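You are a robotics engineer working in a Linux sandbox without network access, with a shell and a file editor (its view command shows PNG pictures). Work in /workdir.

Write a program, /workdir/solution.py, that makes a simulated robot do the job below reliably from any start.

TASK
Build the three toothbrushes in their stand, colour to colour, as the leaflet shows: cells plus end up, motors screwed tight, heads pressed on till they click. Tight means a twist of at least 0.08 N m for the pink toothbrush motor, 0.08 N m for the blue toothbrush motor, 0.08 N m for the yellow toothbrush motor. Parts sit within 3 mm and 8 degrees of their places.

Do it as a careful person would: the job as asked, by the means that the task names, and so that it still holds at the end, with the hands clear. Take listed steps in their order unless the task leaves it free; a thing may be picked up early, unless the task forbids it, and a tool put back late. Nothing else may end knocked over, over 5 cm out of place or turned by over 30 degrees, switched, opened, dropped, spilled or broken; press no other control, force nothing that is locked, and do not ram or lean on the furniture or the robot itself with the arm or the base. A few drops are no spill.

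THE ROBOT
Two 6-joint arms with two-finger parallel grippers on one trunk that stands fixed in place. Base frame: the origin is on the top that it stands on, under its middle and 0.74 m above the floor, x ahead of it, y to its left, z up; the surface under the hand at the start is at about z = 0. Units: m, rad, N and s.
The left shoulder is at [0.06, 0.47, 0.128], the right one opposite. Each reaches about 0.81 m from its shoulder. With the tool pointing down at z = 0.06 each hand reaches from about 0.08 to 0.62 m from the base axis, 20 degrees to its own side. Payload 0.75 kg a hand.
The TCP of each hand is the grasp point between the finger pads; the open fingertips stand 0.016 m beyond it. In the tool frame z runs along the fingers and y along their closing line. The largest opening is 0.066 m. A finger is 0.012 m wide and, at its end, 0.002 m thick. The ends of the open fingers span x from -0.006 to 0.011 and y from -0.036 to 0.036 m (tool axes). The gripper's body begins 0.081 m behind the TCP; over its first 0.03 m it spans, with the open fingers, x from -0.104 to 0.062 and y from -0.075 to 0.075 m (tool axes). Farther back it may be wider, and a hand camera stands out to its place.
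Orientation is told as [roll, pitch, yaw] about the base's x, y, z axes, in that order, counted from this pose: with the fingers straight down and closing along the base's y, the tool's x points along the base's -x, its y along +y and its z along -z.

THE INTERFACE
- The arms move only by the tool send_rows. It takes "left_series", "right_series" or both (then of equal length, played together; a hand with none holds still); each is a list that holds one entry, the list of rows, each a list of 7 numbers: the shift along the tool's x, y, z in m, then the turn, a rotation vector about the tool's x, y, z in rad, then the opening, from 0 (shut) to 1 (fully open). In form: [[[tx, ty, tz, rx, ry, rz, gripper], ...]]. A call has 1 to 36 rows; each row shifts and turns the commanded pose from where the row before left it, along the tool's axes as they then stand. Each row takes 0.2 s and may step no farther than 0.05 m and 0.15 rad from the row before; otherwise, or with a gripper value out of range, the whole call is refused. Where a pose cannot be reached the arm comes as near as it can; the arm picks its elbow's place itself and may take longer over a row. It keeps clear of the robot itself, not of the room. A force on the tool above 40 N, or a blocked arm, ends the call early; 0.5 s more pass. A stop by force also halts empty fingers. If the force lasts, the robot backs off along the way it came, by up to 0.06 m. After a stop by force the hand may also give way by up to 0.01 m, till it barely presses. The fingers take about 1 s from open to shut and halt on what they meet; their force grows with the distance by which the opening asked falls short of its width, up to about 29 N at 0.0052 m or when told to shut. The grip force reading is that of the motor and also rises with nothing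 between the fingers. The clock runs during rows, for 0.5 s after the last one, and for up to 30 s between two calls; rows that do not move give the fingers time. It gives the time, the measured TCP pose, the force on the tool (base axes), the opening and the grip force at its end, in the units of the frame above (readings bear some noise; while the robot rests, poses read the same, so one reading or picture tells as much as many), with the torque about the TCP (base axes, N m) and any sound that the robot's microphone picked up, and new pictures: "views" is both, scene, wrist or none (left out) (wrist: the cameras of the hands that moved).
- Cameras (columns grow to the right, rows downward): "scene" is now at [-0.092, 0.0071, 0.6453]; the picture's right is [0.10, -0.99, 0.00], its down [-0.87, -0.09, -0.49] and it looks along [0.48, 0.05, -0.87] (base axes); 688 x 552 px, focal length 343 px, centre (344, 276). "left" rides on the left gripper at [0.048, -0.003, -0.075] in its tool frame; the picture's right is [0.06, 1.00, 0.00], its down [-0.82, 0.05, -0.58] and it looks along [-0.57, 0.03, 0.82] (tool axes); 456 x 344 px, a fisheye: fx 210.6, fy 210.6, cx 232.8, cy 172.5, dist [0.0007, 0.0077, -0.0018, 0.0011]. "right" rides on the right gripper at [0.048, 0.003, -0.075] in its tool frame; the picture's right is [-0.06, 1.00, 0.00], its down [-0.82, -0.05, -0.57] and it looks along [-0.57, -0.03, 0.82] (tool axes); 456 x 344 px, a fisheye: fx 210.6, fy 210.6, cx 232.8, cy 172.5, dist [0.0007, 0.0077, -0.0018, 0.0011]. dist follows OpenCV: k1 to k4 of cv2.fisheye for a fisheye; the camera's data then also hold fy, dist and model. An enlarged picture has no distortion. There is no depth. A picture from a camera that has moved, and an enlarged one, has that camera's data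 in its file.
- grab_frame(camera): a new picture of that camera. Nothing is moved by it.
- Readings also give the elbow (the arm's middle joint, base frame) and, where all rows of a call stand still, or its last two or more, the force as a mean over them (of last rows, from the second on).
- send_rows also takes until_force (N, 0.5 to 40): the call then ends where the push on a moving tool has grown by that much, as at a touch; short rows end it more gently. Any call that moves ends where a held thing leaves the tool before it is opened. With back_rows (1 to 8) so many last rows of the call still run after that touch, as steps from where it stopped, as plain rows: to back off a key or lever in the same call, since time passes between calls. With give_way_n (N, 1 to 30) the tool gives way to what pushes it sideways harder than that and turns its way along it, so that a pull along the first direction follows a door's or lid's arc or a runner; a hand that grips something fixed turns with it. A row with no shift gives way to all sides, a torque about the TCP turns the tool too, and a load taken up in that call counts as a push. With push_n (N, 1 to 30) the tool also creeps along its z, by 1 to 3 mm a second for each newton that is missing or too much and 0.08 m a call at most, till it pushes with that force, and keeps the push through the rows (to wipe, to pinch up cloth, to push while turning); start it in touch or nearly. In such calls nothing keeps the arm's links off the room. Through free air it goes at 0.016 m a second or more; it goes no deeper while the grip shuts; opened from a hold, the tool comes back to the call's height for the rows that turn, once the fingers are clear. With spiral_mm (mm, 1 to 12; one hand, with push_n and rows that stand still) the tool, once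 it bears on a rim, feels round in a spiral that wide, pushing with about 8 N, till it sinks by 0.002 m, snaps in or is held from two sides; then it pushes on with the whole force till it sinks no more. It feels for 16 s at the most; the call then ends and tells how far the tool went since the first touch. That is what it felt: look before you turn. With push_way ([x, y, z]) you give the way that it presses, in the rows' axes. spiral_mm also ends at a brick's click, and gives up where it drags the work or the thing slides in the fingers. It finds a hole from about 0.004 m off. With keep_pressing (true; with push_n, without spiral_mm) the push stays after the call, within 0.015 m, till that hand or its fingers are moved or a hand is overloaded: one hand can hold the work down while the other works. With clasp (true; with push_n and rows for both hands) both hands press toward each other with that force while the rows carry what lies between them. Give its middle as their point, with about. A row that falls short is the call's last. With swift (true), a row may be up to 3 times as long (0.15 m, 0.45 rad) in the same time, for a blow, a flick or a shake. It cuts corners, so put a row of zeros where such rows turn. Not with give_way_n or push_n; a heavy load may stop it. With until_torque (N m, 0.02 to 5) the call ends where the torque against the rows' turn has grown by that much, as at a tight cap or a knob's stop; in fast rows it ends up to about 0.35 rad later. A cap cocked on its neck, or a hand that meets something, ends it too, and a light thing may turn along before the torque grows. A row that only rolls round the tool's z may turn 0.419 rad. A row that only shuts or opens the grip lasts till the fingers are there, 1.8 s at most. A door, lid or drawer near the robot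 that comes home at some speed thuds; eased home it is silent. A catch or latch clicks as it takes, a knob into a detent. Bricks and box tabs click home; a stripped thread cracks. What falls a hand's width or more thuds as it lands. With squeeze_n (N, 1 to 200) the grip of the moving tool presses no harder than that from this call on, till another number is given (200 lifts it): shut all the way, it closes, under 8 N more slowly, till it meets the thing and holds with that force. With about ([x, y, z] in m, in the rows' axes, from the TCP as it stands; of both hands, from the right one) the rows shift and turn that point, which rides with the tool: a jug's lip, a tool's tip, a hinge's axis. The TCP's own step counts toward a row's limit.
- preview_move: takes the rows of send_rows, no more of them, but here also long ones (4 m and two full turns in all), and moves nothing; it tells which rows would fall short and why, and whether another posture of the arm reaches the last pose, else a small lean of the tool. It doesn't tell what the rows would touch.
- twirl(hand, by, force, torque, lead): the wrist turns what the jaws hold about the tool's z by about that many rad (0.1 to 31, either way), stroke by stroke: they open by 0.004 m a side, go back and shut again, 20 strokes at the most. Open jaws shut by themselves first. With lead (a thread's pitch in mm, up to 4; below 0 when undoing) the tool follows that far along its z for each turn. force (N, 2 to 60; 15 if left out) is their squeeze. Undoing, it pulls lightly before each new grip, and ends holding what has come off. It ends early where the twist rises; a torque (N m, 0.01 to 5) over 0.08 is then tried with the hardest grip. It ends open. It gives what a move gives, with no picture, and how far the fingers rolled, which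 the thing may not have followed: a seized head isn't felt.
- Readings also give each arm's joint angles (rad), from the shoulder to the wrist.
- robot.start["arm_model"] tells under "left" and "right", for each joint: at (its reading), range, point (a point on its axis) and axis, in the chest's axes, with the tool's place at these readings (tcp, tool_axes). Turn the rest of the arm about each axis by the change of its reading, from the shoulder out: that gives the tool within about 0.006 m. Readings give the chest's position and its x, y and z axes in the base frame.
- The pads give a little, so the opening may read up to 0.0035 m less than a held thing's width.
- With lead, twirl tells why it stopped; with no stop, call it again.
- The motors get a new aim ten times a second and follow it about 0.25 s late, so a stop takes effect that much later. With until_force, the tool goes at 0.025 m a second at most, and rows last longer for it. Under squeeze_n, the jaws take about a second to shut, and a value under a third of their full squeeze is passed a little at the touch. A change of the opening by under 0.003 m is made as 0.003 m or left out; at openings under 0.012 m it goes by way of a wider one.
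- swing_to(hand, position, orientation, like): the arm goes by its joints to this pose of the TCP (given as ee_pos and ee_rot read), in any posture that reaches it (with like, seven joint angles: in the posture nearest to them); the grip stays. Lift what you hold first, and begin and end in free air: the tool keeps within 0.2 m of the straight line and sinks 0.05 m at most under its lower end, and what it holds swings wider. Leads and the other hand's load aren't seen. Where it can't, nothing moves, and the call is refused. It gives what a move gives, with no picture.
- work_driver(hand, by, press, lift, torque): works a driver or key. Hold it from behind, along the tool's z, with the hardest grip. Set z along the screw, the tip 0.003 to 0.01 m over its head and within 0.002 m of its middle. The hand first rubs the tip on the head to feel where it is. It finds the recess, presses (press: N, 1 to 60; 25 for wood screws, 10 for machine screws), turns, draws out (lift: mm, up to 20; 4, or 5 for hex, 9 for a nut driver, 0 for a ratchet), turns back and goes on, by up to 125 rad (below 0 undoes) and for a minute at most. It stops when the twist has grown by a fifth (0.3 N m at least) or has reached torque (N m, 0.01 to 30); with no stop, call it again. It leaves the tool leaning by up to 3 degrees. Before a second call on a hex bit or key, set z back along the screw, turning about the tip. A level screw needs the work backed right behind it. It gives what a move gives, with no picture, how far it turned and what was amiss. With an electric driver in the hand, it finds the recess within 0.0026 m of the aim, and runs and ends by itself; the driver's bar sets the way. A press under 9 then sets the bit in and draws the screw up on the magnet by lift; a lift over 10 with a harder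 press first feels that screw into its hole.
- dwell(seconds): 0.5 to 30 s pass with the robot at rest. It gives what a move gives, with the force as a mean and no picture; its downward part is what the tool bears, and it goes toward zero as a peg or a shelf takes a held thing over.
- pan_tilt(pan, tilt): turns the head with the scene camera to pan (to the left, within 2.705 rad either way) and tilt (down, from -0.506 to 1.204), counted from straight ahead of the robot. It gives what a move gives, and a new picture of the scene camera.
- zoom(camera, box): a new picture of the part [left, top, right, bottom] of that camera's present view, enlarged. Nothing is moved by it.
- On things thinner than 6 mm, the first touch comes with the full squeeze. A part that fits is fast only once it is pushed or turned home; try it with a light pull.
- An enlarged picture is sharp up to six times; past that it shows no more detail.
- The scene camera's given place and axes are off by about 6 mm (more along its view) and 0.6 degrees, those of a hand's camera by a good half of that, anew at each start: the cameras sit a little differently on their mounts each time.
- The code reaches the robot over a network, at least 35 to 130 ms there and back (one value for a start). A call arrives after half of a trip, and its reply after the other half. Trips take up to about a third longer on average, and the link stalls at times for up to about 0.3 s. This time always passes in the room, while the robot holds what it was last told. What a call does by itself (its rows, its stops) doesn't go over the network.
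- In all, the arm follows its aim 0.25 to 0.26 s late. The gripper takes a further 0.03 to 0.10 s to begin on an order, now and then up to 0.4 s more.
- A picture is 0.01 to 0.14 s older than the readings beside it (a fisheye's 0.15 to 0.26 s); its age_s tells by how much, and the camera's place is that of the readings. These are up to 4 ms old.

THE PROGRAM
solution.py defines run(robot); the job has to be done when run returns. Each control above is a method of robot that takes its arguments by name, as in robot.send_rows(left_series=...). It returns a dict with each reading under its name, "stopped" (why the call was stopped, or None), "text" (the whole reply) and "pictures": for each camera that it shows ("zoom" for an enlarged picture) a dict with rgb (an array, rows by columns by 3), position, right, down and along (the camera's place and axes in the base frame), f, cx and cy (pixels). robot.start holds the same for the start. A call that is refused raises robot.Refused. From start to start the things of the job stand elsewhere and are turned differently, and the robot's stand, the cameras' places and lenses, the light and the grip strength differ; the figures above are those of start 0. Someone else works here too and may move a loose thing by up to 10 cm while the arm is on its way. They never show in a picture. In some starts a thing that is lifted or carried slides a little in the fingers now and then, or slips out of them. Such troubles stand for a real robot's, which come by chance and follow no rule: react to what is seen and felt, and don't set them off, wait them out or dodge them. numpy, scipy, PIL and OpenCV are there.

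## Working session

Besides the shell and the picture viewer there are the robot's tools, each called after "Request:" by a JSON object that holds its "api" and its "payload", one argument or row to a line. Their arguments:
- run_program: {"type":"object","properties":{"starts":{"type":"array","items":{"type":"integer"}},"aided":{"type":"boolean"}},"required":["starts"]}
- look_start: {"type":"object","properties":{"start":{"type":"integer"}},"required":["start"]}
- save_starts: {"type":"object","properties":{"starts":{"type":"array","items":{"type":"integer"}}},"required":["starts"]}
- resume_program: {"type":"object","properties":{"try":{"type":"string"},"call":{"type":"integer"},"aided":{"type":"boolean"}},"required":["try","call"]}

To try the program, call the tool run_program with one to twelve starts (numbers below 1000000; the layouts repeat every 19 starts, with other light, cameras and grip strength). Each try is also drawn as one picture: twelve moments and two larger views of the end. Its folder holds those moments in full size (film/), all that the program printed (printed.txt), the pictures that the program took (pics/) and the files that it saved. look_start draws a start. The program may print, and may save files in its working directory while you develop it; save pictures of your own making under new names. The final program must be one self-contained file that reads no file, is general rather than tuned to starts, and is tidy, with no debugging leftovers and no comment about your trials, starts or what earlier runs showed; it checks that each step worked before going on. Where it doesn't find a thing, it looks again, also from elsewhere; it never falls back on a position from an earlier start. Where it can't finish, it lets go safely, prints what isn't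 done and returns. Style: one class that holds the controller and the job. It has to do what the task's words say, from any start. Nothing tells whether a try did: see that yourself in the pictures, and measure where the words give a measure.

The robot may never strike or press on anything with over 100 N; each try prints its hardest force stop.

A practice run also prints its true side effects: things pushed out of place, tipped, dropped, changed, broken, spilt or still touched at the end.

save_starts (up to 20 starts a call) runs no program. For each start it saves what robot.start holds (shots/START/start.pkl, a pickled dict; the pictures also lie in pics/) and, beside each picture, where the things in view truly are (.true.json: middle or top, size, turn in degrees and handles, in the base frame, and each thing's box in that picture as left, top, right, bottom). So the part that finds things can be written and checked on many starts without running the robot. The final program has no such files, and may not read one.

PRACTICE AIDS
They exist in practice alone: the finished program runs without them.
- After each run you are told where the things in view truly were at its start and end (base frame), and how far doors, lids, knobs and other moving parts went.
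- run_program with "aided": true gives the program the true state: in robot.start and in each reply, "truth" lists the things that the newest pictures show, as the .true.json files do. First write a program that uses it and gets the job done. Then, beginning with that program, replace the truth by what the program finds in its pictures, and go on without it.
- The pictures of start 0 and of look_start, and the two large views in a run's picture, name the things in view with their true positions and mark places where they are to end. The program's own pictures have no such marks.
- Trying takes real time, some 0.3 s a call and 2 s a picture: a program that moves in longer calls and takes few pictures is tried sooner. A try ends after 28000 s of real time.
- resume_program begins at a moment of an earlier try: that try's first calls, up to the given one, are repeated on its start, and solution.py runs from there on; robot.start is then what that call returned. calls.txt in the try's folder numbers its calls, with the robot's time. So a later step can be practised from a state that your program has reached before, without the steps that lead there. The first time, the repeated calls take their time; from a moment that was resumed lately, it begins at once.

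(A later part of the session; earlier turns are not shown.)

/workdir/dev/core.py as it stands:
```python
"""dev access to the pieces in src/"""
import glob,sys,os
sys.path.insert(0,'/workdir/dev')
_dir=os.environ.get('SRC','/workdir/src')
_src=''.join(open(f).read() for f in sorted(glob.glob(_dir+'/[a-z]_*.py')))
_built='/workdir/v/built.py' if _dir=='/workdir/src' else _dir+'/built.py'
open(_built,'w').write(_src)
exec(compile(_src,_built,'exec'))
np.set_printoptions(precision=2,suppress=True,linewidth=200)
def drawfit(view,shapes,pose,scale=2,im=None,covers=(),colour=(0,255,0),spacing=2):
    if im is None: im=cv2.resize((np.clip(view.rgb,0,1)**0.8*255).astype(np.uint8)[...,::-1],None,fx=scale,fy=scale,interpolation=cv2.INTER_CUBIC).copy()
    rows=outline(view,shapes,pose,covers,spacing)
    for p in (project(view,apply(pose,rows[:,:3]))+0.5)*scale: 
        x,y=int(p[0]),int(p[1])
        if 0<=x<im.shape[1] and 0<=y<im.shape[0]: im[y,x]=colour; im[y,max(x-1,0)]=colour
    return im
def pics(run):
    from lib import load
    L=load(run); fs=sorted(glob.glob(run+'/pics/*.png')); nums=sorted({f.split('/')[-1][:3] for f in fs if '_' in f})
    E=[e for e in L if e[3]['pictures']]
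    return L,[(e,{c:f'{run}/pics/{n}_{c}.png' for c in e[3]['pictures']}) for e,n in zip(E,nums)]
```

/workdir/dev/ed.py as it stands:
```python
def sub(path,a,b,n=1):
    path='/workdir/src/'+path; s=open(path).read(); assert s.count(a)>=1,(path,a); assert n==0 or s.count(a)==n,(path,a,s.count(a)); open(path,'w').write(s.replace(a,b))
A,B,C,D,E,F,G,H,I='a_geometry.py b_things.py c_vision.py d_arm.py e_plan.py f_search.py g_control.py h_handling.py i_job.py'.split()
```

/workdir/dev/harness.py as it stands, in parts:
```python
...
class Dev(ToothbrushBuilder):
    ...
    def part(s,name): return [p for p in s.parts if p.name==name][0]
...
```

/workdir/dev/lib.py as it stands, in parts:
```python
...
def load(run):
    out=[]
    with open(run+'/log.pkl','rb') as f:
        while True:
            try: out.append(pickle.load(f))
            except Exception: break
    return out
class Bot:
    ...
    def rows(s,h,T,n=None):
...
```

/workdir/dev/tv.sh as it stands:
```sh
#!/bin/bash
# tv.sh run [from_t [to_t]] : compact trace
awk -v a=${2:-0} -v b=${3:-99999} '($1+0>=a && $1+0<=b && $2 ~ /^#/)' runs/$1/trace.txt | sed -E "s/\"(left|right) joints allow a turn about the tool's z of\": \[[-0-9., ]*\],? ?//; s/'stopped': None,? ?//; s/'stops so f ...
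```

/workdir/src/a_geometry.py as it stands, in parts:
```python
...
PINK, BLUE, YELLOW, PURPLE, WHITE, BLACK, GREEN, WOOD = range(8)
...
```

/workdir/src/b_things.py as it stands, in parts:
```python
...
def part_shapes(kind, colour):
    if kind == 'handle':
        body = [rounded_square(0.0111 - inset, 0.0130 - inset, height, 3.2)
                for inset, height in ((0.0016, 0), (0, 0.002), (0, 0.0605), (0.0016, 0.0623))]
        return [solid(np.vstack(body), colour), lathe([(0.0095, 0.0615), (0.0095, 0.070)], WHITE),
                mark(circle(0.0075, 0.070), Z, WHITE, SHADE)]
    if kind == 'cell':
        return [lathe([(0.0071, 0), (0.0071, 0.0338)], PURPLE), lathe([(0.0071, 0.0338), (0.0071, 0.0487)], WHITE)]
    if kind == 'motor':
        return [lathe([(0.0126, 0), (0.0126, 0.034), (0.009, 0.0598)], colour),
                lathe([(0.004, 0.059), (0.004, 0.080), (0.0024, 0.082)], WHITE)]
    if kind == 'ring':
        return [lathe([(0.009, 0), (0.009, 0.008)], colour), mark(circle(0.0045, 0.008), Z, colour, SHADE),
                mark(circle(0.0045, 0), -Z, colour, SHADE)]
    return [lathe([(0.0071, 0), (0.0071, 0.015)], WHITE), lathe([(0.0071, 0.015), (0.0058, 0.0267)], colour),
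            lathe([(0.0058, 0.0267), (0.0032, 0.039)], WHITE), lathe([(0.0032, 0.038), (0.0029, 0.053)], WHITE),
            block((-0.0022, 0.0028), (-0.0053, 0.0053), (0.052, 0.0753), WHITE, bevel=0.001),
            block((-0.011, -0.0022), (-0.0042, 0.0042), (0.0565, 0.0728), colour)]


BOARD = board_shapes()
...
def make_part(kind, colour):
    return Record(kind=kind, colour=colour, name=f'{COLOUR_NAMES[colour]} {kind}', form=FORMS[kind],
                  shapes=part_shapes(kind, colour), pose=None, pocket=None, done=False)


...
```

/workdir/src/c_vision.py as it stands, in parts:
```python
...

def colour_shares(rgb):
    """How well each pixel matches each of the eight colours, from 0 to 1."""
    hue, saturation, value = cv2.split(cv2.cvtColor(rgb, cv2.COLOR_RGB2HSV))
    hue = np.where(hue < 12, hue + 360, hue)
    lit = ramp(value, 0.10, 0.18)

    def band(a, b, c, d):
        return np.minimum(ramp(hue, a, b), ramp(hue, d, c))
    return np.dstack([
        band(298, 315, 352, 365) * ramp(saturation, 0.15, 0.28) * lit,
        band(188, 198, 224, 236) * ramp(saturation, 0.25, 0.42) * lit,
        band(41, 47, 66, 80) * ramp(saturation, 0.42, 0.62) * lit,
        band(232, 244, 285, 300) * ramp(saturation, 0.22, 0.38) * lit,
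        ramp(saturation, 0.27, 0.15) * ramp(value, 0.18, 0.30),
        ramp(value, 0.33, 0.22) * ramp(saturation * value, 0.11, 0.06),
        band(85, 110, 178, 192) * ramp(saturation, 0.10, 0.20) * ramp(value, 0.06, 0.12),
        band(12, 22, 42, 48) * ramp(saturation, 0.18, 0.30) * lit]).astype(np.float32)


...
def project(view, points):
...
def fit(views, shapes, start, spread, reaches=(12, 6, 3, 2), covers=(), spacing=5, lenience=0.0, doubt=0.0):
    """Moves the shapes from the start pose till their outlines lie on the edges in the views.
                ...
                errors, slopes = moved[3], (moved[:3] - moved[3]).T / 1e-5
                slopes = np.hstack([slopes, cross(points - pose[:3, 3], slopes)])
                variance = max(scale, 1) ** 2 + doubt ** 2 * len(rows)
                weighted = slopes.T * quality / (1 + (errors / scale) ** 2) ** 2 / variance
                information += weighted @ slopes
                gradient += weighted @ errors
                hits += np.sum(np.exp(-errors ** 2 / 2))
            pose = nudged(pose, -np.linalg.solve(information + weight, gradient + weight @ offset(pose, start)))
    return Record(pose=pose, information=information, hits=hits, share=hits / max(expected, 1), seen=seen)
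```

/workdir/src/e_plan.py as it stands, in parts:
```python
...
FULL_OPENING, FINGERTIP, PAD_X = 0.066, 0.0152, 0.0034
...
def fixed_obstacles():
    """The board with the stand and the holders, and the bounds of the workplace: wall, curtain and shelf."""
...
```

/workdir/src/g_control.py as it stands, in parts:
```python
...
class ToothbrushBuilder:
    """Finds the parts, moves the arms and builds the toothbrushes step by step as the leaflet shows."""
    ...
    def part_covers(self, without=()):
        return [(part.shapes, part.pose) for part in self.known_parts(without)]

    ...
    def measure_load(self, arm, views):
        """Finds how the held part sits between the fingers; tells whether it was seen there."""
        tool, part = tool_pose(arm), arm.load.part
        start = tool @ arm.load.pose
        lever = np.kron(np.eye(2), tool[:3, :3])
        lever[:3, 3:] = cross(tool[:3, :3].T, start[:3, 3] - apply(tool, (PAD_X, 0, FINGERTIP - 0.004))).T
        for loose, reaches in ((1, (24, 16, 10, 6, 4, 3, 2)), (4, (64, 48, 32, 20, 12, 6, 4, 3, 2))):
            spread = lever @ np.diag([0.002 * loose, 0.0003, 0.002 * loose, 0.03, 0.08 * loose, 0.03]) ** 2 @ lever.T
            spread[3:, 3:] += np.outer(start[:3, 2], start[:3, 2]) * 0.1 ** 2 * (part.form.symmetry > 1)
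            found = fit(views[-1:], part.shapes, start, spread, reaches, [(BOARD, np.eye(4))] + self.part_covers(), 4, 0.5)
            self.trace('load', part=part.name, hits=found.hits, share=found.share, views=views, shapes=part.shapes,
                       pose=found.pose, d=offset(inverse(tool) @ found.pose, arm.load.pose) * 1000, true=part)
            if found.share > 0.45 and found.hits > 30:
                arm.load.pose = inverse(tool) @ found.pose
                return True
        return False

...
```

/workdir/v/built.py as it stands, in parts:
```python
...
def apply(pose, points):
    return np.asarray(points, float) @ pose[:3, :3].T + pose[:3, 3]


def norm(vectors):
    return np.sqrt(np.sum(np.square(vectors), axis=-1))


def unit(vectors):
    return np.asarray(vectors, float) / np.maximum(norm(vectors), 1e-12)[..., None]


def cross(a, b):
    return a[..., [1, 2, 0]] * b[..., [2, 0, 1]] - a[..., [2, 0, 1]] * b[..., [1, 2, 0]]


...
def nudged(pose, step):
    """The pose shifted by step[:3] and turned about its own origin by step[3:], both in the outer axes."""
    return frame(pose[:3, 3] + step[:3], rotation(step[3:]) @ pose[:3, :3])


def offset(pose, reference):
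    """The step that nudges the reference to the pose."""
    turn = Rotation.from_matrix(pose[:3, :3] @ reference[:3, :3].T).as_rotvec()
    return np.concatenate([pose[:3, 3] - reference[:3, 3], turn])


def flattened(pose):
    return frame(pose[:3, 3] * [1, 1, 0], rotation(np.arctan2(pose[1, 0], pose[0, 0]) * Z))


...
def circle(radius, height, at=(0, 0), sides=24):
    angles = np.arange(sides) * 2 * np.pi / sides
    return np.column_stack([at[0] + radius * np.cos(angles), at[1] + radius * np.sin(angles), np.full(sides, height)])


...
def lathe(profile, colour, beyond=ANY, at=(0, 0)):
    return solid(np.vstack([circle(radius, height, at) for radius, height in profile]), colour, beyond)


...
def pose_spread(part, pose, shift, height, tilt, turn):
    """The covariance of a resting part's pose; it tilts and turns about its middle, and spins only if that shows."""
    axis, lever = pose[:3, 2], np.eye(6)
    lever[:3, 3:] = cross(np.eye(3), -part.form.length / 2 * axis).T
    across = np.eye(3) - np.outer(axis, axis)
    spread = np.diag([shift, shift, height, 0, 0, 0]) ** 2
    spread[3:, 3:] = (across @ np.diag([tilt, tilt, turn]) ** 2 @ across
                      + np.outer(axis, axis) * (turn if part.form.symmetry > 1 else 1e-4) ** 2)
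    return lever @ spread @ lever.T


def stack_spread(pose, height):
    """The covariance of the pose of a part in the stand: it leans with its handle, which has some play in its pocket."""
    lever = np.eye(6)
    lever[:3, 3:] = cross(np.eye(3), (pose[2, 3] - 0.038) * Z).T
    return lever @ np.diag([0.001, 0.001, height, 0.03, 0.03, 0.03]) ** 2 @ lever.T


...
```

```bash
cd /workdir && X="travelled|near|CHECK|eye|scene|look|homed|lower" W=230 N=60 dev/tv.sh 027_start0 590 960
```

```text
 606.5 #348 STOP why=the twist at the wrist rose to the torque asked for
 606.5 #348 twirled d=[ 0.9 0.1 -0.1 7.2 -2.3 -1848.5] op=35.1 x={'stopped': 'the twist at the wrist rose to the torque asked for', 'fingers rolled': 1.484, 'strokes': 3}
 613.9 #353 refit part=blue motor hits=136 share=0.798 d=[ 0.4 0.1 -0.3 -1.5 -0.2 1.1] mid=[ 1.1 0.1 128.2] spin=44 tilt=0.738 true=[ 0. 0. 128.]y50.0t0 pic=40
 615.4 #354 MOVE part=pink motor arm=right cost=4.44 lean=72 w=25 pocket=None goal=[-189. -229. 12.6]
 629.9 #358 refit part=pink motor hits=170 share=0.838 d=[-1.9 0.7 3.1 4.2 -1. 8.9] mid=[ 119.5 -259.6 11.2] spin=92.7 tilt=98.7 true=[ 120. -260. 12.]y32.0t99 pic=41
 629.9 #358 rerated costs=[2.9 2.3] change=[-1.7 0.7 3. 4.2 -1. 8.9]
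 638.4 #366 shut op=24.2 d=[-0.3 0.3 0.3 2.7 3.8 -5.3]
 647.0 #370 load part=pink motor hits=135 share=0.701 d=[ -0.3 0.1 1.1 5. -14.1 7. ] mid=[-160.4 -200.2 31.3] spin=131 tilt=89.2 true=[-161. -200. 32.]y134.0t90 pic=42
 651.1 #374 opened d=[ 0.1 -0. 0.1 0.1 0. 2. ] foot=[-189.7 -229.2 11.9]
 653.2 #377 refit part=pink motor hits=176 share=0.894 d=[ 3.6 -0.5 4.8 -103. 103. -82. ] mid=[-155.1 -203.4 11.5] spin=159 tilt=98.3 true=[-156. -203. 12.]y136.0t99 pic=43
 654.7 #378 MOVE part=pink motor arm=left cost=1.7 lean=58 w=25 pocket=0 goal=[ 0. 62. 94.]
 666.6 #382 refit part=pink motor hits=137 share=0.82 d=[ 0.8 2.4 2.1 -1.8 3.8 7.6] mid=[-154.5 -200.8 13.4] spin=160 tilt=98.6 true=[-156. -203. 12.]y136.0t99 pic=44
 666.6 #382 rerated costs=[2.6 2.6] change=[ 0.7 2.5 2. -1.8 3.8 7.6]
 678.1 #393 shut op=23.4 d=[ 0.6 -0.1 0.5 6.6 -4.8 8.2]
 689.8 #398 load part=pink motor hits=109 share=0.702 d=[ 0.3 0.3 0.3 -5.9 -3.6 -9.4] mid=[ -2.5 60.9 159.3] spin=-105 tilt=2.46 true=[ -5. 60. 159.]y-60.0t3 pic=45
 689.8 #398 stack top=dry cell lift=0 hits=42.2 share=0.844 at=[ 1.2 62.6 107. ] axis=[16.4 12.7] pic=46
 689.8 #398 room room=[5.9] slack=[0.6]
 695.5 #404 sunk at=[ 1.1 62.2 94.4] F=[-0.6 1.2 3.2]
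 697.6 #406 opened d=[-0. -0. 0.1 -0.1 -0. -2. ] foot=[ 1.1 62.2 94.4]
 699.9 #409 refit part=pink motor hits=140 share=0.843 d=[ 0.6 0.6 0.4 -14.6 11.3 -12.4] mid=[ 2.3 63. 135.8] spin=-106 tilt=1.03 true=[ 1. 62. 135.]y-60.0t0 pic=47
 701.4 #410 SCREW arm=left cost=0.0115
 707.6 #413 refit part=pink motor hits=148 share=0.814 d=[ -0.6 -0.5 -0.3 3.6 -8.3 -22. ] mid=[ 1.4 62.4 135.5] spin=-107 tilt=0.518 true=[ 1. 62. 135.]y-60.0t0 pic=48
 753.7 #418 twirled d=[ -1.5 1.8 -10.1 -10.2 -0.5 -699.8] op=65.9 x={'fingers rolled': 6.999, 'strokes': 4}
 759.1 #423 refit part=pink motor hits=139 share=0.797 d=[-0.3 -0.3 -0.2 0.2 1.2 0.5] mid=[ 1.1 62.1 133. ] spin=-107 tilt=0.579 true=[ 0. 62. 133.]y-97.0t0 pic=49
 804.6 #426 twirled d=[ 1.5 0.6 0.3 13.1 6.1 -698.3] op=65.5 x={'fingers rolled': 6.999, 'strokes': 4}
 810.0 #431 refit part=pink motor hits=143 share=0.817 d=[-0.3 -0.1 0.2 -0.5 0.5 -1.9] mid=[ 0.8 62. 131. ] spin=-107 tilt=0.615 true=[ 0. 62. 131.]y-135.0t0 pic=50
 856.2 #434 twirled d=[ -0.9 -1.3 -0.5 5.9 9.5 -2775.2] op=54.6 x={'fingers rolled': 6.999, 'strokes': 5}
 865.2 #439 refit part=pink motor hits=140 share=0.795 d=[ 0. 0.2 -0.1 -0.5 2.1 4.5] mid=[ 0.9 62.3 128.7] spin=-107 tilt=0.735 true=[ 0. 62. 128.]y-172.0t0 pic=51
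 885.6 #445 STOP why=the twist at the wrist rose to the torque asked for
 885.6 #445 twirled d=[ 0.4 -0.3 2.4 -3.4 -5.4 -1683.6] op=34.7 x={'stopped': 'the twist at the wrist rose to the torque asked for', 'fingers rolled': 1.518, 'strokes': 3}
 892.8 #450 refit part=pink motor hits=139 share=0.791 d=[ 0.1 -0.2 -0.2 2.1 -0.5 2.1] mid=[ 1. 62. 128.] spin=-107 tilt=0.682 true=[ 0. 62. 128.]y113.0t0 pic=52
 894.4 #451 MOVE part=yellow motor arm=right cost=4.17 lean=72 w=8 pocket=2 goal=[ 0. -62. 94.]
 909.1 #455 refit part=yellow motor hits=182 share=0.873 d=[-0. 0.7 1.3 8. 1.7 2.6] mid=[ 35.9 -199. 26.7] spin=96.3 tilt=89.9 true=[ 36. -200. 26.]y-168.0t90 pic=53
 909.1 #455 rerated costs=[4.1 3.7] change=[-0.2 0.6 1.9 8. 1.7 2.6]
 918.4 #464 shut op=6.6 d=[ 0.5 -0.1 2.2 -2.6 2.1 -3.7]
 930.7 #469 load part=yellow motor hits=58.2 share=0.896 d=[ 0.4 0. -0.4 3.2 -5.1 -3. ] mid=[ -1.2 -63. 159. ] spin=105 tilt=3.37 true=[ -2. -61. 158.]y-90.0t4 pic=54
 930.7 #469 stack top=dry cell lift=0 hits=51.6 share=0.806 at=[ -0.3 -64.2 107. ] axis=[ 2.2 -15.9] pic=55
 930.7 #469 room room=[30.] slack=[0.7]
 934.6 #473 sunk at=[ -0.1 -63.7 95. ] F=[-3. -2.6 2.4]
 935.5 #474 sunk at=[ -0.1 -62.6 95.1] F=[-2.2 -2.2 5. ]
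 936.4 #475 sunk at=[ -0.1 -60.9 94.9] F=[-2.2 -3.8 7.2]
 937.7 #478 load part=yellow motor hits=53.7 share=0.802 d=[ -0.3 -0.5 -1. 3.5 -15. 5.7] mid=[ 1.3 -61.7 146.6] spin=104 tilt=1.2 true=[ 1. -60. 146.]y-91.0t1 pic=56
 937.7 #478 stack top=dry cell lift=10.7 hits=27.7 share=0.814 at=[ 0.7 -62.5 117.8] axis=[13.9 3.2] pic=57
 937.7 #478 stack top=dry cell lift=0 hits=30.8 share=0.771 at=[ 1.2 -62.8 107. ] axis=[24.9 2.1] pic=58
 940.3 #482 load part=yellow motor hits=42.9 share=0.622 d=[-0. -1.2 -0.1 7. -1.5 14.6] mid=[ -1. -65.1 159.8] spin=105 tilt=2.39 true=[ -1. -63. 159.]y-91.0t3 pic=59
 940.3 #482 stack top=dry cell lift=0 hits=14.3 share=0.281 at=[ -1.8 -63.3 107. ] axis=[-15.7 -5.9] pic=60
 940.3 #482 room room=[30.] slack=[0.7]
```

```bash
cd /workdir && cat > dev/fb.py <<'EOF'
"""fit bench"""
import sys; sys.path.insert(0,'/workdir/dev')
from core import *
import pickle
def cases(pat='*'):
    for f in sorted(glob.glob(f'/workdir/v/fits/{pat}.pkl')):
        for c in pickle.load(open(f,'rb')):
            c=Record(**c); c.run=f.split('/')[-1][:-4]; yield c
def open_case(c):
    v=dict(c.view); v['rgb']=cv2.imdecode(v['rgb'],1).astype(np.float32)/200; c.views=[Record(**v)]
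    b=ToothbrushBuilder.__new__(ToothbrushBuilder); b.parts=[]
    for k,col,pose,pocket in c.parts:
        p=make_part(k,col); p.pose=pose; p.pocket=pocket; b.parts.append(p)
    b.trace=lambda *a,**k: b.log.append(k); b.log=[]; b.fixtures=fixed_obstacles()
    return b,b.parts[c.index]
def err(c,part,pose):
    m=apply(pose,part.form.length/2*Z)
    if not c.truth: return np.full(3,np.nan),None
    t=min(c.truth,key=lambda t:norm(t['mid']-m)); return (m-t['mid'])*1000,t
def kind(c): return c.parts[c.index][0]
EOF
sleep 420; cat v/collect.log | grep -v Trouble; ls v/fits
```

```text
027_start0 end dev cap
027_start0 2013.8 158
027_start1 end dev cap
027_start1 557.9 21
027_start11 end dev cap
027_start11 453.5 24
All three toothbrushes are built.
027_start12 1277.3 84
027_start13 end dev cap
027_start13 402.4 22
All three toothbrushes are built.
027_start15 1287.0 85
027_start17 end dev cap
027_start17 1187.6 62
All three toothbrushes are built.
027_start18 1151.8 82
All three toothbrushes are built.
027_start2 1214.9 80
027_start5 end dev cap
027_start5 1263.2 160
027_start4 end dev cap
027_start4 1005.3 48
027_start0.pkl
027_start1.pkl
027_start11.pkl
027_start12.pkl
027_start13.pkl
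027_start15.pkl
027_start17.pkl
027_start18.pkl
027_start2.pkl
027_start4.pkl
027_start5.pkl
```

```bash
cd /workdir && export OMP_NUM_THREADS=1 && python3 - <<'EOF'
import sys; sys.path.insert(0,'dev')
from ed import *
sub(B,'''[lathe([(0.0071, 0), (0.0071, 0.0338)], PURPLE), lathe([(0.0071, 0.0338), (0.0071, 0.0487)], WHITE)]''','''[lathe([(0.007, 0.0008), (0.007, 0.0338)], PURPLE), lathe([(0.007, 0.0338), (0.007, 0.0482)], WHITE)]''')
EOF
cat > dev/w1.py <<'EOF'
from fb import *
from collections import defaultdict
R=defaultdict(list)
V=[(0,0,.003),(0.5,0,.001),(0.5,.3,.001),(1,.3,.001),(0.25,.3,.001)]
for c in cases():
    if c.what!='refit' or c.caller!='inspect': continue
    if kind(c) in('handle','head') and c.parts[c.index][2][2,2]>.9: continue
    b,p=open_case(c); up=p.pose[2,2]>.9; covers=[(BOARD,np.eye(4))]+b.part_covers([p]); row=[]
    for doubt,len_,h in V:
        f=fit(c.views,p.shapes,p.pose,pose_spread(p,p.pose,.004,.0005 if up else h,.01 if up else .1,.15),(20,12,6,4,3,2),covers,4,len_,doubt)
        e,t=err(c,p,f.pose); row.append([*e,f.share,f.hits])
    R[p.kind,up].append(row)
for k,r in sorted(R.items()):
    r=np.array(r); print(k,len(r))
    for i,v in enumerate(V):
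        a=r[:,i]; print('   ',v,'rms',np.sqrt(np.nanmean(a[:,:3]**2,0)),'meanz %.1f'%np.nanmean(a[:,2]),'max',np.nanmax(np.abs(a[:,:3]),0),'share',np.percentile(a[:,3],[0,10,50]),'hits',np.percentile(a[:,4],[0,50]))
EOF
time python3 dev/w1.py
```

```text
('cell', np.False_) 16
    (0, 0, 0.003) rms [1.82 1.17 1.76] meanz -0.1 max [3.8  2.42 2.55] share [0.31 0.36 0.58] hits [ 56.38 118.37]
    (0.5, 0, 0.001) rms [1.76 1.14 0.55] meanz 0.3 max [4.59 2.41 1.14] share [0.25 0.31 0.48] hits [47.35 97.37]
    (0.5, 0.3, 0.001) rms [1.87 1.14 0.54] meanz 0.3 max [4.59 2.42 1.16] share [0.3  0.38 0.55] hits [ 54.65 114.17]
    (1, 0.3, 0.001) rms [1.17 1.14 0.51] meanz 0.2 max [2.77 2.37 1.12] share [0.09 0.29 0.55] hits [ 13.8 115.5]
    (0.25, 0.3, 0.001) rms [1.9  1.13 0.58] meanz 0.3 max [4.42 2.43 1.3 ] share [0.3  0.39 0.54] hits [ 55.68 113.67]
('cell', np.True_) 30
    (0, 0, 0.003) rms [0.26 0.35 0.69] meanz 0.6 max [0.77 0.68 1.14] share [0.36 0.39 0.57] hits [44.6 83.9]
    (0.5, 0, 0.001) rms [0.19 0.23 0.32] meanz 0.2 max [0.38 0.62 0.72] share [0.33 0.36 0.44] hits [43.25 60.01]
    (0.5, 0.3, 0.001) rms [0.19 0.23 0.32] meanz 0.2 max [0.38 0.61 0.72] share [0.36 0.38 0.49] hits [52.14 64.61]
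    (1, 0.3, 0.001) rms [0.2  0.23 0.32] meanz 0.2 max [0.38 0.61 0.71] share [0.36 0.38 0.48] hits [52.33 65.06]
    (0.25, 0.3, 0.001) rms [0.19 0.23 0.35] meanz 0.2 max [0.39 0.61 0.75] share [0.37 0.43 0.5 ] hits [52.64 69.76]
('handle', np.False_) 7
    (0, 0, 0.003) rms [1.12 1.31 0.48] meanz 0.3 max [2.01 1.96 1.06] share [0.66 0.76 0.85] hits [148.66 179.04]
    (0.5, 0, 0.001) rms [1.08 1.46 1.4 ] meanz -0.2 max [2.06 2.13 2.61] share [0.49 0.55 0.75] hits [ 94.37 146.86]
    (0.5, 0.3, 0.001) rms [1.08 1.46 1.42] meanz -0.2 max [2.06 2.14 2.64] share [0.47 0.54 0.79] hits [ 92.11 152.9 ]
    (1, 0.3, 0.001) rms [1.11 1.42 1.49] meanz -0.2 max [2.02 2.13 2.79] share [0.46 0.46 0.76] hits [ 86.08 144.29]
    (0.25, 0.3, 0.001) rms [1.11 1.42 1.05] meanz -0.2 max [2.05 2.01 1.88] share [0.59 0.66 0.87] hits [114.23 172.23]
('motor', np.False_) 57
    (0, 0, 0.003) rms [1.25 1.3  0.79] meanz 0.0 max [7.01 8.3  3.12] share [0.06 0.73 0.87] hits [ 10.86 157.48]
    (0.5, 0, 0.001) rms [1.42 1.37 0.95] meanz -0.1 max [7.33 8.86 3.68] share [0.05 0.47 0.82] hits [ 10.49 147.04]
    (0.5, 0.3, 0.001) rms [1.43 1.31 0.95] meanz -0.1 max [6.41 7.99 3.69] share [0.07 0.48 0.84] hits [ 12.21 149.57]
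    (1, 0.3, 0.001) rms [1.64 1.52 0.97] meanz -0.1 max [6.99 8.14 3.77] share [0.01 0.36 0.81] hits [  2.36 147.69]
    (0.25, 0.3, 0.001) rms [1.24 1.24 0.87] meanz -0.0 max [6.06 7.79 3.5 ] share [0.18 0.61 0.85] hits [ 35.08 154.32]
('motor', np.True_) 6
    (0, 0, 0.003) rms [0.36 0.16 0.36] meanz -0.2 max [0.63 0.29 0.7 ] share [0.82 0.83 0.85] hits [142.94 154.81]
    (0.5, 0, 0.001) rms [0.39 0.15 0.57] meanz -0.5 max [0.64 0.25 0.93] share [0.74 0.77 0.82] hits [142.53 147.98]
    (0.5, 0.3, 0.001) rms [0.39 0.15 0.57] meanz -0.5 max [0.64 0.25 0.93] share [0.75 0.78 0.82] hits [142.59 149.79]
    (1, 0.3, 0.001) rms [0.39 0.2  0.58] meanz -0.5 max [0.65 0.37 0.95] share [0.68 0.7  0.77] hits [118.94 146.19]
    (0.25, 0.3, 0.001) rms [0.4  0.13 0.52] meanz -0.4 max [0.63 0.25 0.87] share [0.81 0.82 0.84] hits [144.78 155.45]
('ring', np.True_) 17
    (0, 0, 0.003) rms [0.63 0.43 1.08] meanz -1.0 max [1.7  1.29 2.17] share [0.58 0.68 0.84] hits [ 88.3  131.08]
    (0.5, 0, 0.001) rms [0.53 0.36 0.46] meanz -0.0 max [1.17 0.93 1.17] share [0.55 0.57 0.63] hits [83.26 96.85]
    (0.5, 0.3, 0.001) rms [0.53 0.36 0.46] meanz -0.0 max [1.17 0.93 1.17] share [0.55 0.57 0.63] hits [83.26 96.85]
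    (1, 0.3, 0.001) rms [0.52 0.35 0.46] meanz -0.0 max [1.17 0.9  1.15] share [0.55 0.56 0.63] hits [83.68 97.23]
    (0.25, 0.3, 0.001) rms [0.53 0.36 0.46] meanz -0.1 max [1.17 0.94 1.21] share [0.56 0.58 0.64] hits [84.37 98.73]
real	0m16.858s
user	0m16.562s
sys	0m0.104s
```

```bash
cd /workdir && export OMP_NUM_THREADS=1 && cp v/src_bak_0840/c_vision.py src/c_vision.py && python3 - <<'EOF'
import sys; sys.path.insert(0,'dev')
from ed import *
sub(A,'''def flattened(pose):''','''def lever(arm):
    """Turns a step about a pivot into the step of a pose whose origin lies at the end of this arm from the pivot."""
    return np.eye(6) + np.pad(cross(np.eye(3), arm).T, [(0, 3), (3, 0)])


def flattened(pose):''')
sub(C,'''    return Record(pose=pose, information=information, hits=hits, share=hits / max(expected, 1), seen=seen)
''','''    middle = apply(pose, np.vstack([rows[:, :3] for _, rows, *_ in seen]).mean(0)) if hits else pose[:3, 3]
    return Record(pose=pose, information=information, hits=hits, share=hits / max(expected, 1), middle=middle)


def fit_near(view, shapes, start, spread, reaches, covers, lenience):
    """Fits the shapes in one view. That tells poorly how far off they are and how they lean towards the camera, so in
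    this the start pose keeps its say."""
    found = fit([view], shapes, start, spread, reaches, covers, 4, lenience)
    ray, doubt = found.middle - view.pose[:3, 3], np.zeros((6, 6))
    doubt[:3, :3], doubt[3:, 3:] = DEPTH_DOUBT ** 2 * np.outer(ray, ray), LEAN_DOUBT ** 2 * (np.eye(3) - np.outer(*unit([ray, ray])))
    pivot = lever(found.pose[:3, 3] - found.middle)
    found.pose = nudged(start, spread @ np.linalg.solve(spread + pivot @ doubt @ pivot.T, offset(found.pose, start)))
    return found
''')
sub(C,'''def colour_shares(rgb):''','''DEPTH_DOUBT, LEAN_DOUBT = 0.015, 0.03


def colour_shares(rgb):''')
sub(F,'''    axis, lever = pose[:3, 2], np.eye(6)
    lever[:3, 3:] = cross(np.eye(3), -part.form.length / 2 * axis).T
    across = np.eye(3) - np.outer(axis, axis)
''','''    axis = pose[:3, 2]
    across, pivot = np.eye(3) - np.outer(axis, axis), lever(-part.form.length / 2 * axis)
''')
sub(F,'''    return lever @ spread @ lever.T
''','''    return pivot @ spread @ pivot.T
''')
sub(F,'''def stack_spread(pose, height):
    """The covariance of the pose of a part in the stand: it leans with its handle, which has some play in its pocket."""
    lever = np.eye(6)
    lever[:3, 3:] = cross(np.eye(3), (pose[2, 3] - 0.038) * Z).T
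    return lever @ np.diag([0.001, 0.001, height, 0.03, 0.03, 0.03]) ** 2 @ lever.T
''','''def stack_spread(pose, height, lean):
    """The covariance of the pose of a part in the stand: it leans with its handle, which has some play in its pocket."""
    pivot = lever((pose[2, 3] - 0.038) * Z)
    return pivot @ np.diag([0.0007, 0.0007, height, lean, lean, 0.04]) ** 2 @ pivot.T
''')
sub(G,'''        lever = np.kron(np.eye(2), tool[:3, :3])
        lever[:3, 3:] = cross(tool[:3, :3].T, start[:3, 3] - apply(tool, (PAD_X, 0, FINGERTIP - 0.004))).T
''','''        pivot = lever(start[:3, 3] - apply(tool, (PAD_X, 0, FINGERTIP - 0.004))) @ np.kron(np.eye(2), tool[:3, :3])
''')
sub(G,'''spread = lever @ np.diag([0.002 * loose, 0.0003, 0.002 * loose, 0.03, 0.08 * loose, 0.03]) ** 2 @ lever.T''','''spread = pivot @ np.diag([0.002 * loose, 0.0003, 0.002 * loose, 0.03, 0.08 * loose, 0.03]) ** 2 @ pivot.T''')
EOF
grep -n "\.seen" src/*.py dev/*.py | head; cat > dev/w1.py <<'EOF'
from fb import *
import core
from collections import defaultdict
R=defaultdict(list)
V=[(0,0,.003),(0.015,0,.001),(0.015,.3,.001),(0.015,.3,.002),(0.025,.3,.002)]
for c in cases():
    if c.what!='refit' or c.caller!='inspect': continue
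    if kind(c) in('handle','head') and c.parts[c.index][2][2,2]>.9: continue
    b,p=open_case(c); up=p.pose[2,2]>.9; covers=[(BOARD,np.eye(4))]+b.part_covers([p]); row=[]
    for doubt,len_,h in V:
        core.DEPTH_DOUBT=doubt; core.LEAN_DOUBT=.03*(doubt>0)
        f=fit_near(c.views[0],p.shapes,p.pose,pose_spread(p,p.pose,.004,.0005 if up else h,.01 if up else .1,.15),(20,12,6,4,3,2),covers,len_)
        e,t=err(c,p,f.pose); row.append([*e,f.share,f.hits])
    R[p.kind,up].append(row)
    if row[2][3]<.5 and not up: print(c.run,c.t,p.name,np.array(row[2]))
for k,r in sorted(R.items()):
    r=np.array(r); print(k,len(r))
    for i,v in enumerate(V):
        a=r[:,i]; print('   ',v,'rms',np.sqrt(np.nanmean(a[:,:3]**2,0)),'meanz %.1f'%np.nanmean(a[:,2]),'max',np.nanmax(np.abs(a[:,:3]),0),'share',np.percentile(a[:,3],[0,10,50]),'hits',np.percentile(a[:,4],[0,50]))
EOF
time python3 dev/w1.py
```

```text
dev/q6.py:18:        for v,rows,px,n,q in f.seen:
dev/s2.py:42:                o+=[resid(v,sh,T,rows,px) for v,rows,px,n,q in f.seen]
dev/s3.py:57:        e=resid(f.seen,M[s.key],s.pose); w=np.concatenate([x[4] for x in f.seen])/(1+(e/(reach/3))**2)**2
dev/s3.py:58:        A=np.column_stack([(resid(f.seen,m[s.key],s.pose)-e)/0.02 for m in Ms]); C=np.column_stack([(resid(f.seen,M[s.key],nudged(s.pose,1e-5*d))-e)/1e-5 for d in np.eye(6)])
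027_start0 1559.8 yellow motor [ 2.32  0.63  0.29  0.23 42.2 ]
027_start13 204.7 dry cell [ 2.4   1.23  0.98  0.32 57.78]
027_start18 73.1 blue motor [ 5.93  7.74 -0.36  0.18 33.82]
027_start5 388.9 pink motor [ 1.14  0.31  0.6   0.31 57.7 ]
027_start6 1026.1 pink ring [ 1.95 -1.17  0.98  0.35 48.52]
027_start6 1074.8 pink ring [ 0.33 -0.62  0.91  0.36 49.51]
027_start6 1123.3 pink ring [ 1.9  -1.4   1.34  0.34 48.21]
('cell', np.False_) 16
    (0, 0, 0.003) rms [1.82 1.17 1.76] meanz -0.1 max [3.8  2.42 2.55] share [0.31 0.36 0.58] hits [ 56.38 118.37]
    (0.015, 0, 0.001) rms [1.97 1.09 0.65] meanz 0.2 max [3.85 2.25 1.23] share [0.28 0.35 0.57] hits [ 50.7  117.46]
    (0.015, 0.3, 0.001) rms [1.98 1.08 0.69] meanz 0.2 max [4.36 2.23 1.25] share [0.32 0.53 0.62] hits [ 57.78 128.36]
    (0.015, 0.3, 0.002) rms [1.9  1.08 1.04] meanz 0.1 max [4.89 2.03 1.81] share [0.31 0.53 0.63] hits [ 57.48 129.08]
    (0.025, 0.3, 0.002) rms [1.89 1.07 0.82] meanz 0.2 max [4.83 2.17 1.64] share [0.31 0.53 0.63] hits [ 57.48 129.08]
('cell', np.True_) 33
    (0, 0, 0.003) rms [0.26 0.33 0.67] meanz 0.6 max [0.77 0.68 1.14] share [0.3  0.37 0.54] hits [44.6  83.13]
    (0.015, 0, 0.001) rms [0.21 0.18 0.33] meanz 0.2 max [0.6  0.59 0.72] share [0.3  0.37 0.54] hits [44.6  83.13]
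    (0.015, 0.3, 0.001) rms [0.22 0.17 0.33] meanz 0.2 max [0.6  0.58 0.72] share [0.39 0.49 0.59] hits [54.64 84.75]
    (0.015, 0.3, 0.002) rms [0.22 0.17 0.33] meanz 0.2 max [0.6  0.58 0.72] share [0.39 0.49 0.59] hits [54.64 84.75]
    (0.025, 0.3, 0.002) rms [0.22 0.17 0.32] meanz 0.2 max [0.6  0.58 0.71] share [0.39 0.49 0.59] hits [54.64 84.75]
('handle', np.False_) 7
    (0, 0, 0.003) rms [1.12 1.31 0.48] meanz 0.3 max [2.01 1.96 1.06] share [0.66 0.76 0.85] hits [148.66 179.04]
    (0.015, 0, 0.001) rms [1.12 1.49 1.17] meanz -0.1 max [2.04 2.36 2.14] share [0.66 0.74 0.87] hits [148.66 168.86]
    (0.015, 0.3, 0.001) rms [1.12 1.48 1.17] meanz -0.1 max [2.04 2.35 2.13] share [0.79 0.8  0.9 ] hits [159.97 176.52]
    (0.015, 0.3, 0.002) rms [1.11 1.39 0.74] meanz 0.1 max [2.03 1.98 1.24] share [0.79 0.84 0.88] hits [170.18 183.19]
    (0.025, 0.3, 0.002) rms [1.11 1.44 1.02] meanz -0.1 max [2.04 2.15 1.76] share [0.79 0.84 0.88] hits [170.18 183.19]
('motor', np.False_) 61
    (0, 0, 0.003) rms [1.22 1.26 0.78] meanz 0.0 max [7.01 8.3  3.12] share [0.06 0.72 0.87] hits [ 10.86 157.48]
    (0.015, 0, 0.001) rms [1.09 1.09 0.84] meanz -0.1 max [5.43 6.85 3.12] share [0.06 0.71 0.87] hits [ 11.26 157.2 ]
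    (0.015, 0.3, 0.001) rms [1.18 1.18 0.84] meanz -0.1 max [5.93 7.74 3.13] share [0.18 0.72 0.89] hits [ 33.82 161.72]
    (0.015, 0.3, 0.002) rms [1.16 1.17 0.68] meanz -0.0 max [5.92 7.71 2.17] share [0.18 0.72 0.89] hits [ 35.13 161.6 ]
    (0.025, 0.3, 0.002) rms [1.17 1.16 0.77] meanz -0.1 max [5.93 7.7  2.85] share [0.18 0.72 0.89] hits [ 35.13 161.6 ]
('motor', np.True_) 7
    (0, 0, 0.003) rms [0.42 0.15 0.39] meanz -0.3 max [0.69 0.29 0.7 ] share [0.82 0.83 0.85] hits [142.94 149.13]
    (0.015, 0, 0.001) rms [0.48 0.13 0.6 ] meanz -0.5 max [0.72 0.26 0.91] share [0.82 0.83 0.85] hits [142.94 149.13]
    (0.015, 0.3, 0.001) rms [0.48 0.13 0.6 ] meanz -0.5 max [0.72 0.26 0.91] share [0.83 0.84 0.85] hits [144.54 151.02]
    (0.015, 0.3, 0.002) rms [0.48 0.13 0.6 ] meanz -0.5 max [0.72 0.26 0.91] share [0.83 0.84 0.85] hits [144.54 151.02]
    (0.025, 0.3, 0.002) rms [0.49 0.13 0.61] meanz -0.5 max [0.73 0.26 0.94] share [0.83 0.84 0.85] hits [144.54 151.02]
('ring', np.False_) 4
    (0, 0, 0.003) rms [0.62 0.24 0.73] meanz -0.4 max [0.99 0.32 1.2 ] share [0.33 0.34 0.38] hits [46.38 52.17]
    (0.015, 0, 0.001) rms [1.39 0.98 1.47] meanz 1.4 max [1.95 1.4  2.25] share [0.33 0.34 0.34] hits [46.54 47.62]
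    (0.015, 0.3, 0.001) rms [1.39 0.99 1.47] meanz 1.4 max [1.95 1.4  2.25] share [0.34 0.34 0.35] hits [48.21 49.02]
    (0.015, 0.3, 0.002) rms [0.81 0.43 0.47] meanz 0.4 max [1.37 0.6  0.68] share [0.35 0.36 0.38] hits [48.9  52.89]
    (0.025, 0.3, 0.002) rms [0.98 0.66 0.89] meanz 0.8 max [1.57 0.8  1.34] share [0.35 0.36 0.38] hits [48.9  52.89]
('ring', np.True_) 19
    (0, 0, 0.003) rms [0.67 0.44 1.04] meanz -0.9 max [1.7  1.29 2.17] share [0.58 0.64 0.82] hits [ 88.3  128.01]
    (0.015, 0, 0.001) rms [0.63 0.38 0.43] meanz -0.0 max [1.25 0.95 1.16] share [0.58 0.64 0.82] hits [ 88.3  128.01]
    (0.015, 0.3, 0.001) rms [0.63 0.38 0.43] meanz -0.0 max [1.25 0.95 1.16] share [0.58 0.64 0.82] hits [ 88.3 128. ]
    (0.015, 0.3, 0.002) rms [0.63 0.38 0.43] meanz -0.0 max [1.25 0.95 1.16] share [0.58 0.64 0.82] hits [ 88.3 128. ]
    (0.025, 0.3, 0.002) rms [0.63 0.38 0.43] meanz 0.0 max [1.26 0.94 1.15] share [0.58 0.64 0.82] hits [ 88.3 128. ]
real	0m18.497s
user	0m18.309s
sys	0m0.136s
```

```bash
cd /workdir && export OMP_NUM_THREADS=1 && cat > dev/w2.py <<'EOF'
from fb import *
I=[]
for c in cases():
    if c.what=='refit' and (c.run,round(c.t)) in (('027_start6',1026),('027_start13',205),('027_start0',1560),('027_start18',73),('027_start5',389)):
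        b,p=open_case(c); v=c.views[0]; covers=[(BOARD,np.eye(4))]+b.part_covers([p])
        f=fit_near(v,p.shapes,p.pose,pose_spread(p,p.pose,.004,.002,.1,.15),(20,12,6,4,3,2),covers,.3)
        im=drawfit(v,p.shapes,p.pose,1,colour=(0,0,255)); im=drawfit(v,p.shapes,f.pose,1,im); I.append(cv2.resize(im,(400,400)))
        if p.kind=='ring':
            h=cv2.cvtColor(v.rgb,cv2.COLOR_RGB2HSV)
            for z in (0,.008):
                px=project(v,apply(f.pose,circle(.007,z,sides=6))).astype(int); print(h[px[:,1],px[:,0]])
            print(h[::80,::80].reshape(-1,3).T)
cv2.imwrite('/workdir/v/a.png',np.hstack(I))
EOF
python3 dev/w2.py
```

```text
[[356.54   0.9    0.29]
 [350.77   0.87   0.3 ]
 [331.03   0.58   0.5 ]
 [330.51   0.56   0.53]
 [333.44   0.54   0.56]
 [337.89   0.62   0.46]]
[[  7.06   0.97   0.17]
 [  5.14   0.97   0.18]
 [358.75   0.89   0.27]
 [350.94   0.87   0.31]
 [356.47   0.88   0.29]
 [  2.73   0.96   0.23]]
[[164.35 165.71 162.86 162.86 159.13 150.   162.86 166.96 166.36 164.35 164.35 138.75  35.    36.67  37.89  26.67  35.68  36.    36.    37.89  34.74 353.08  33.75  34.29  36.59  36.67  35.62  33.53
   35.29  34.05  33.75  35.29  33.33  17.65  32.73  18.  ]
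 [  0.32   0.31   0.31   0.3    0.32   0.33   0.32   0.33   0.31   0.32   0.3    0.36   0.95   0.95   0.88   0.96   0.44   0.41   0.93   0.95   0.93   0.87   0.53   0.38   0.91   0.9    0.91   0.94
    0.94   0.49   0.89   0.61   0.53   0.42   0.59   0.83]
 [  0.35   0.34   0.34   0.34   0.37   0.27   0.32   0.35   0.35   0.35   0.38   0.22   0.19   0.19   0.22   0.14   0.42   0.49   0.22   0.2    0.2    0.3    0.3    0.46   0.22   0.2    0.17   0.18
    0.18   0.38   0.09   0.14   0.17   0.2    0.19   0.06]]
```

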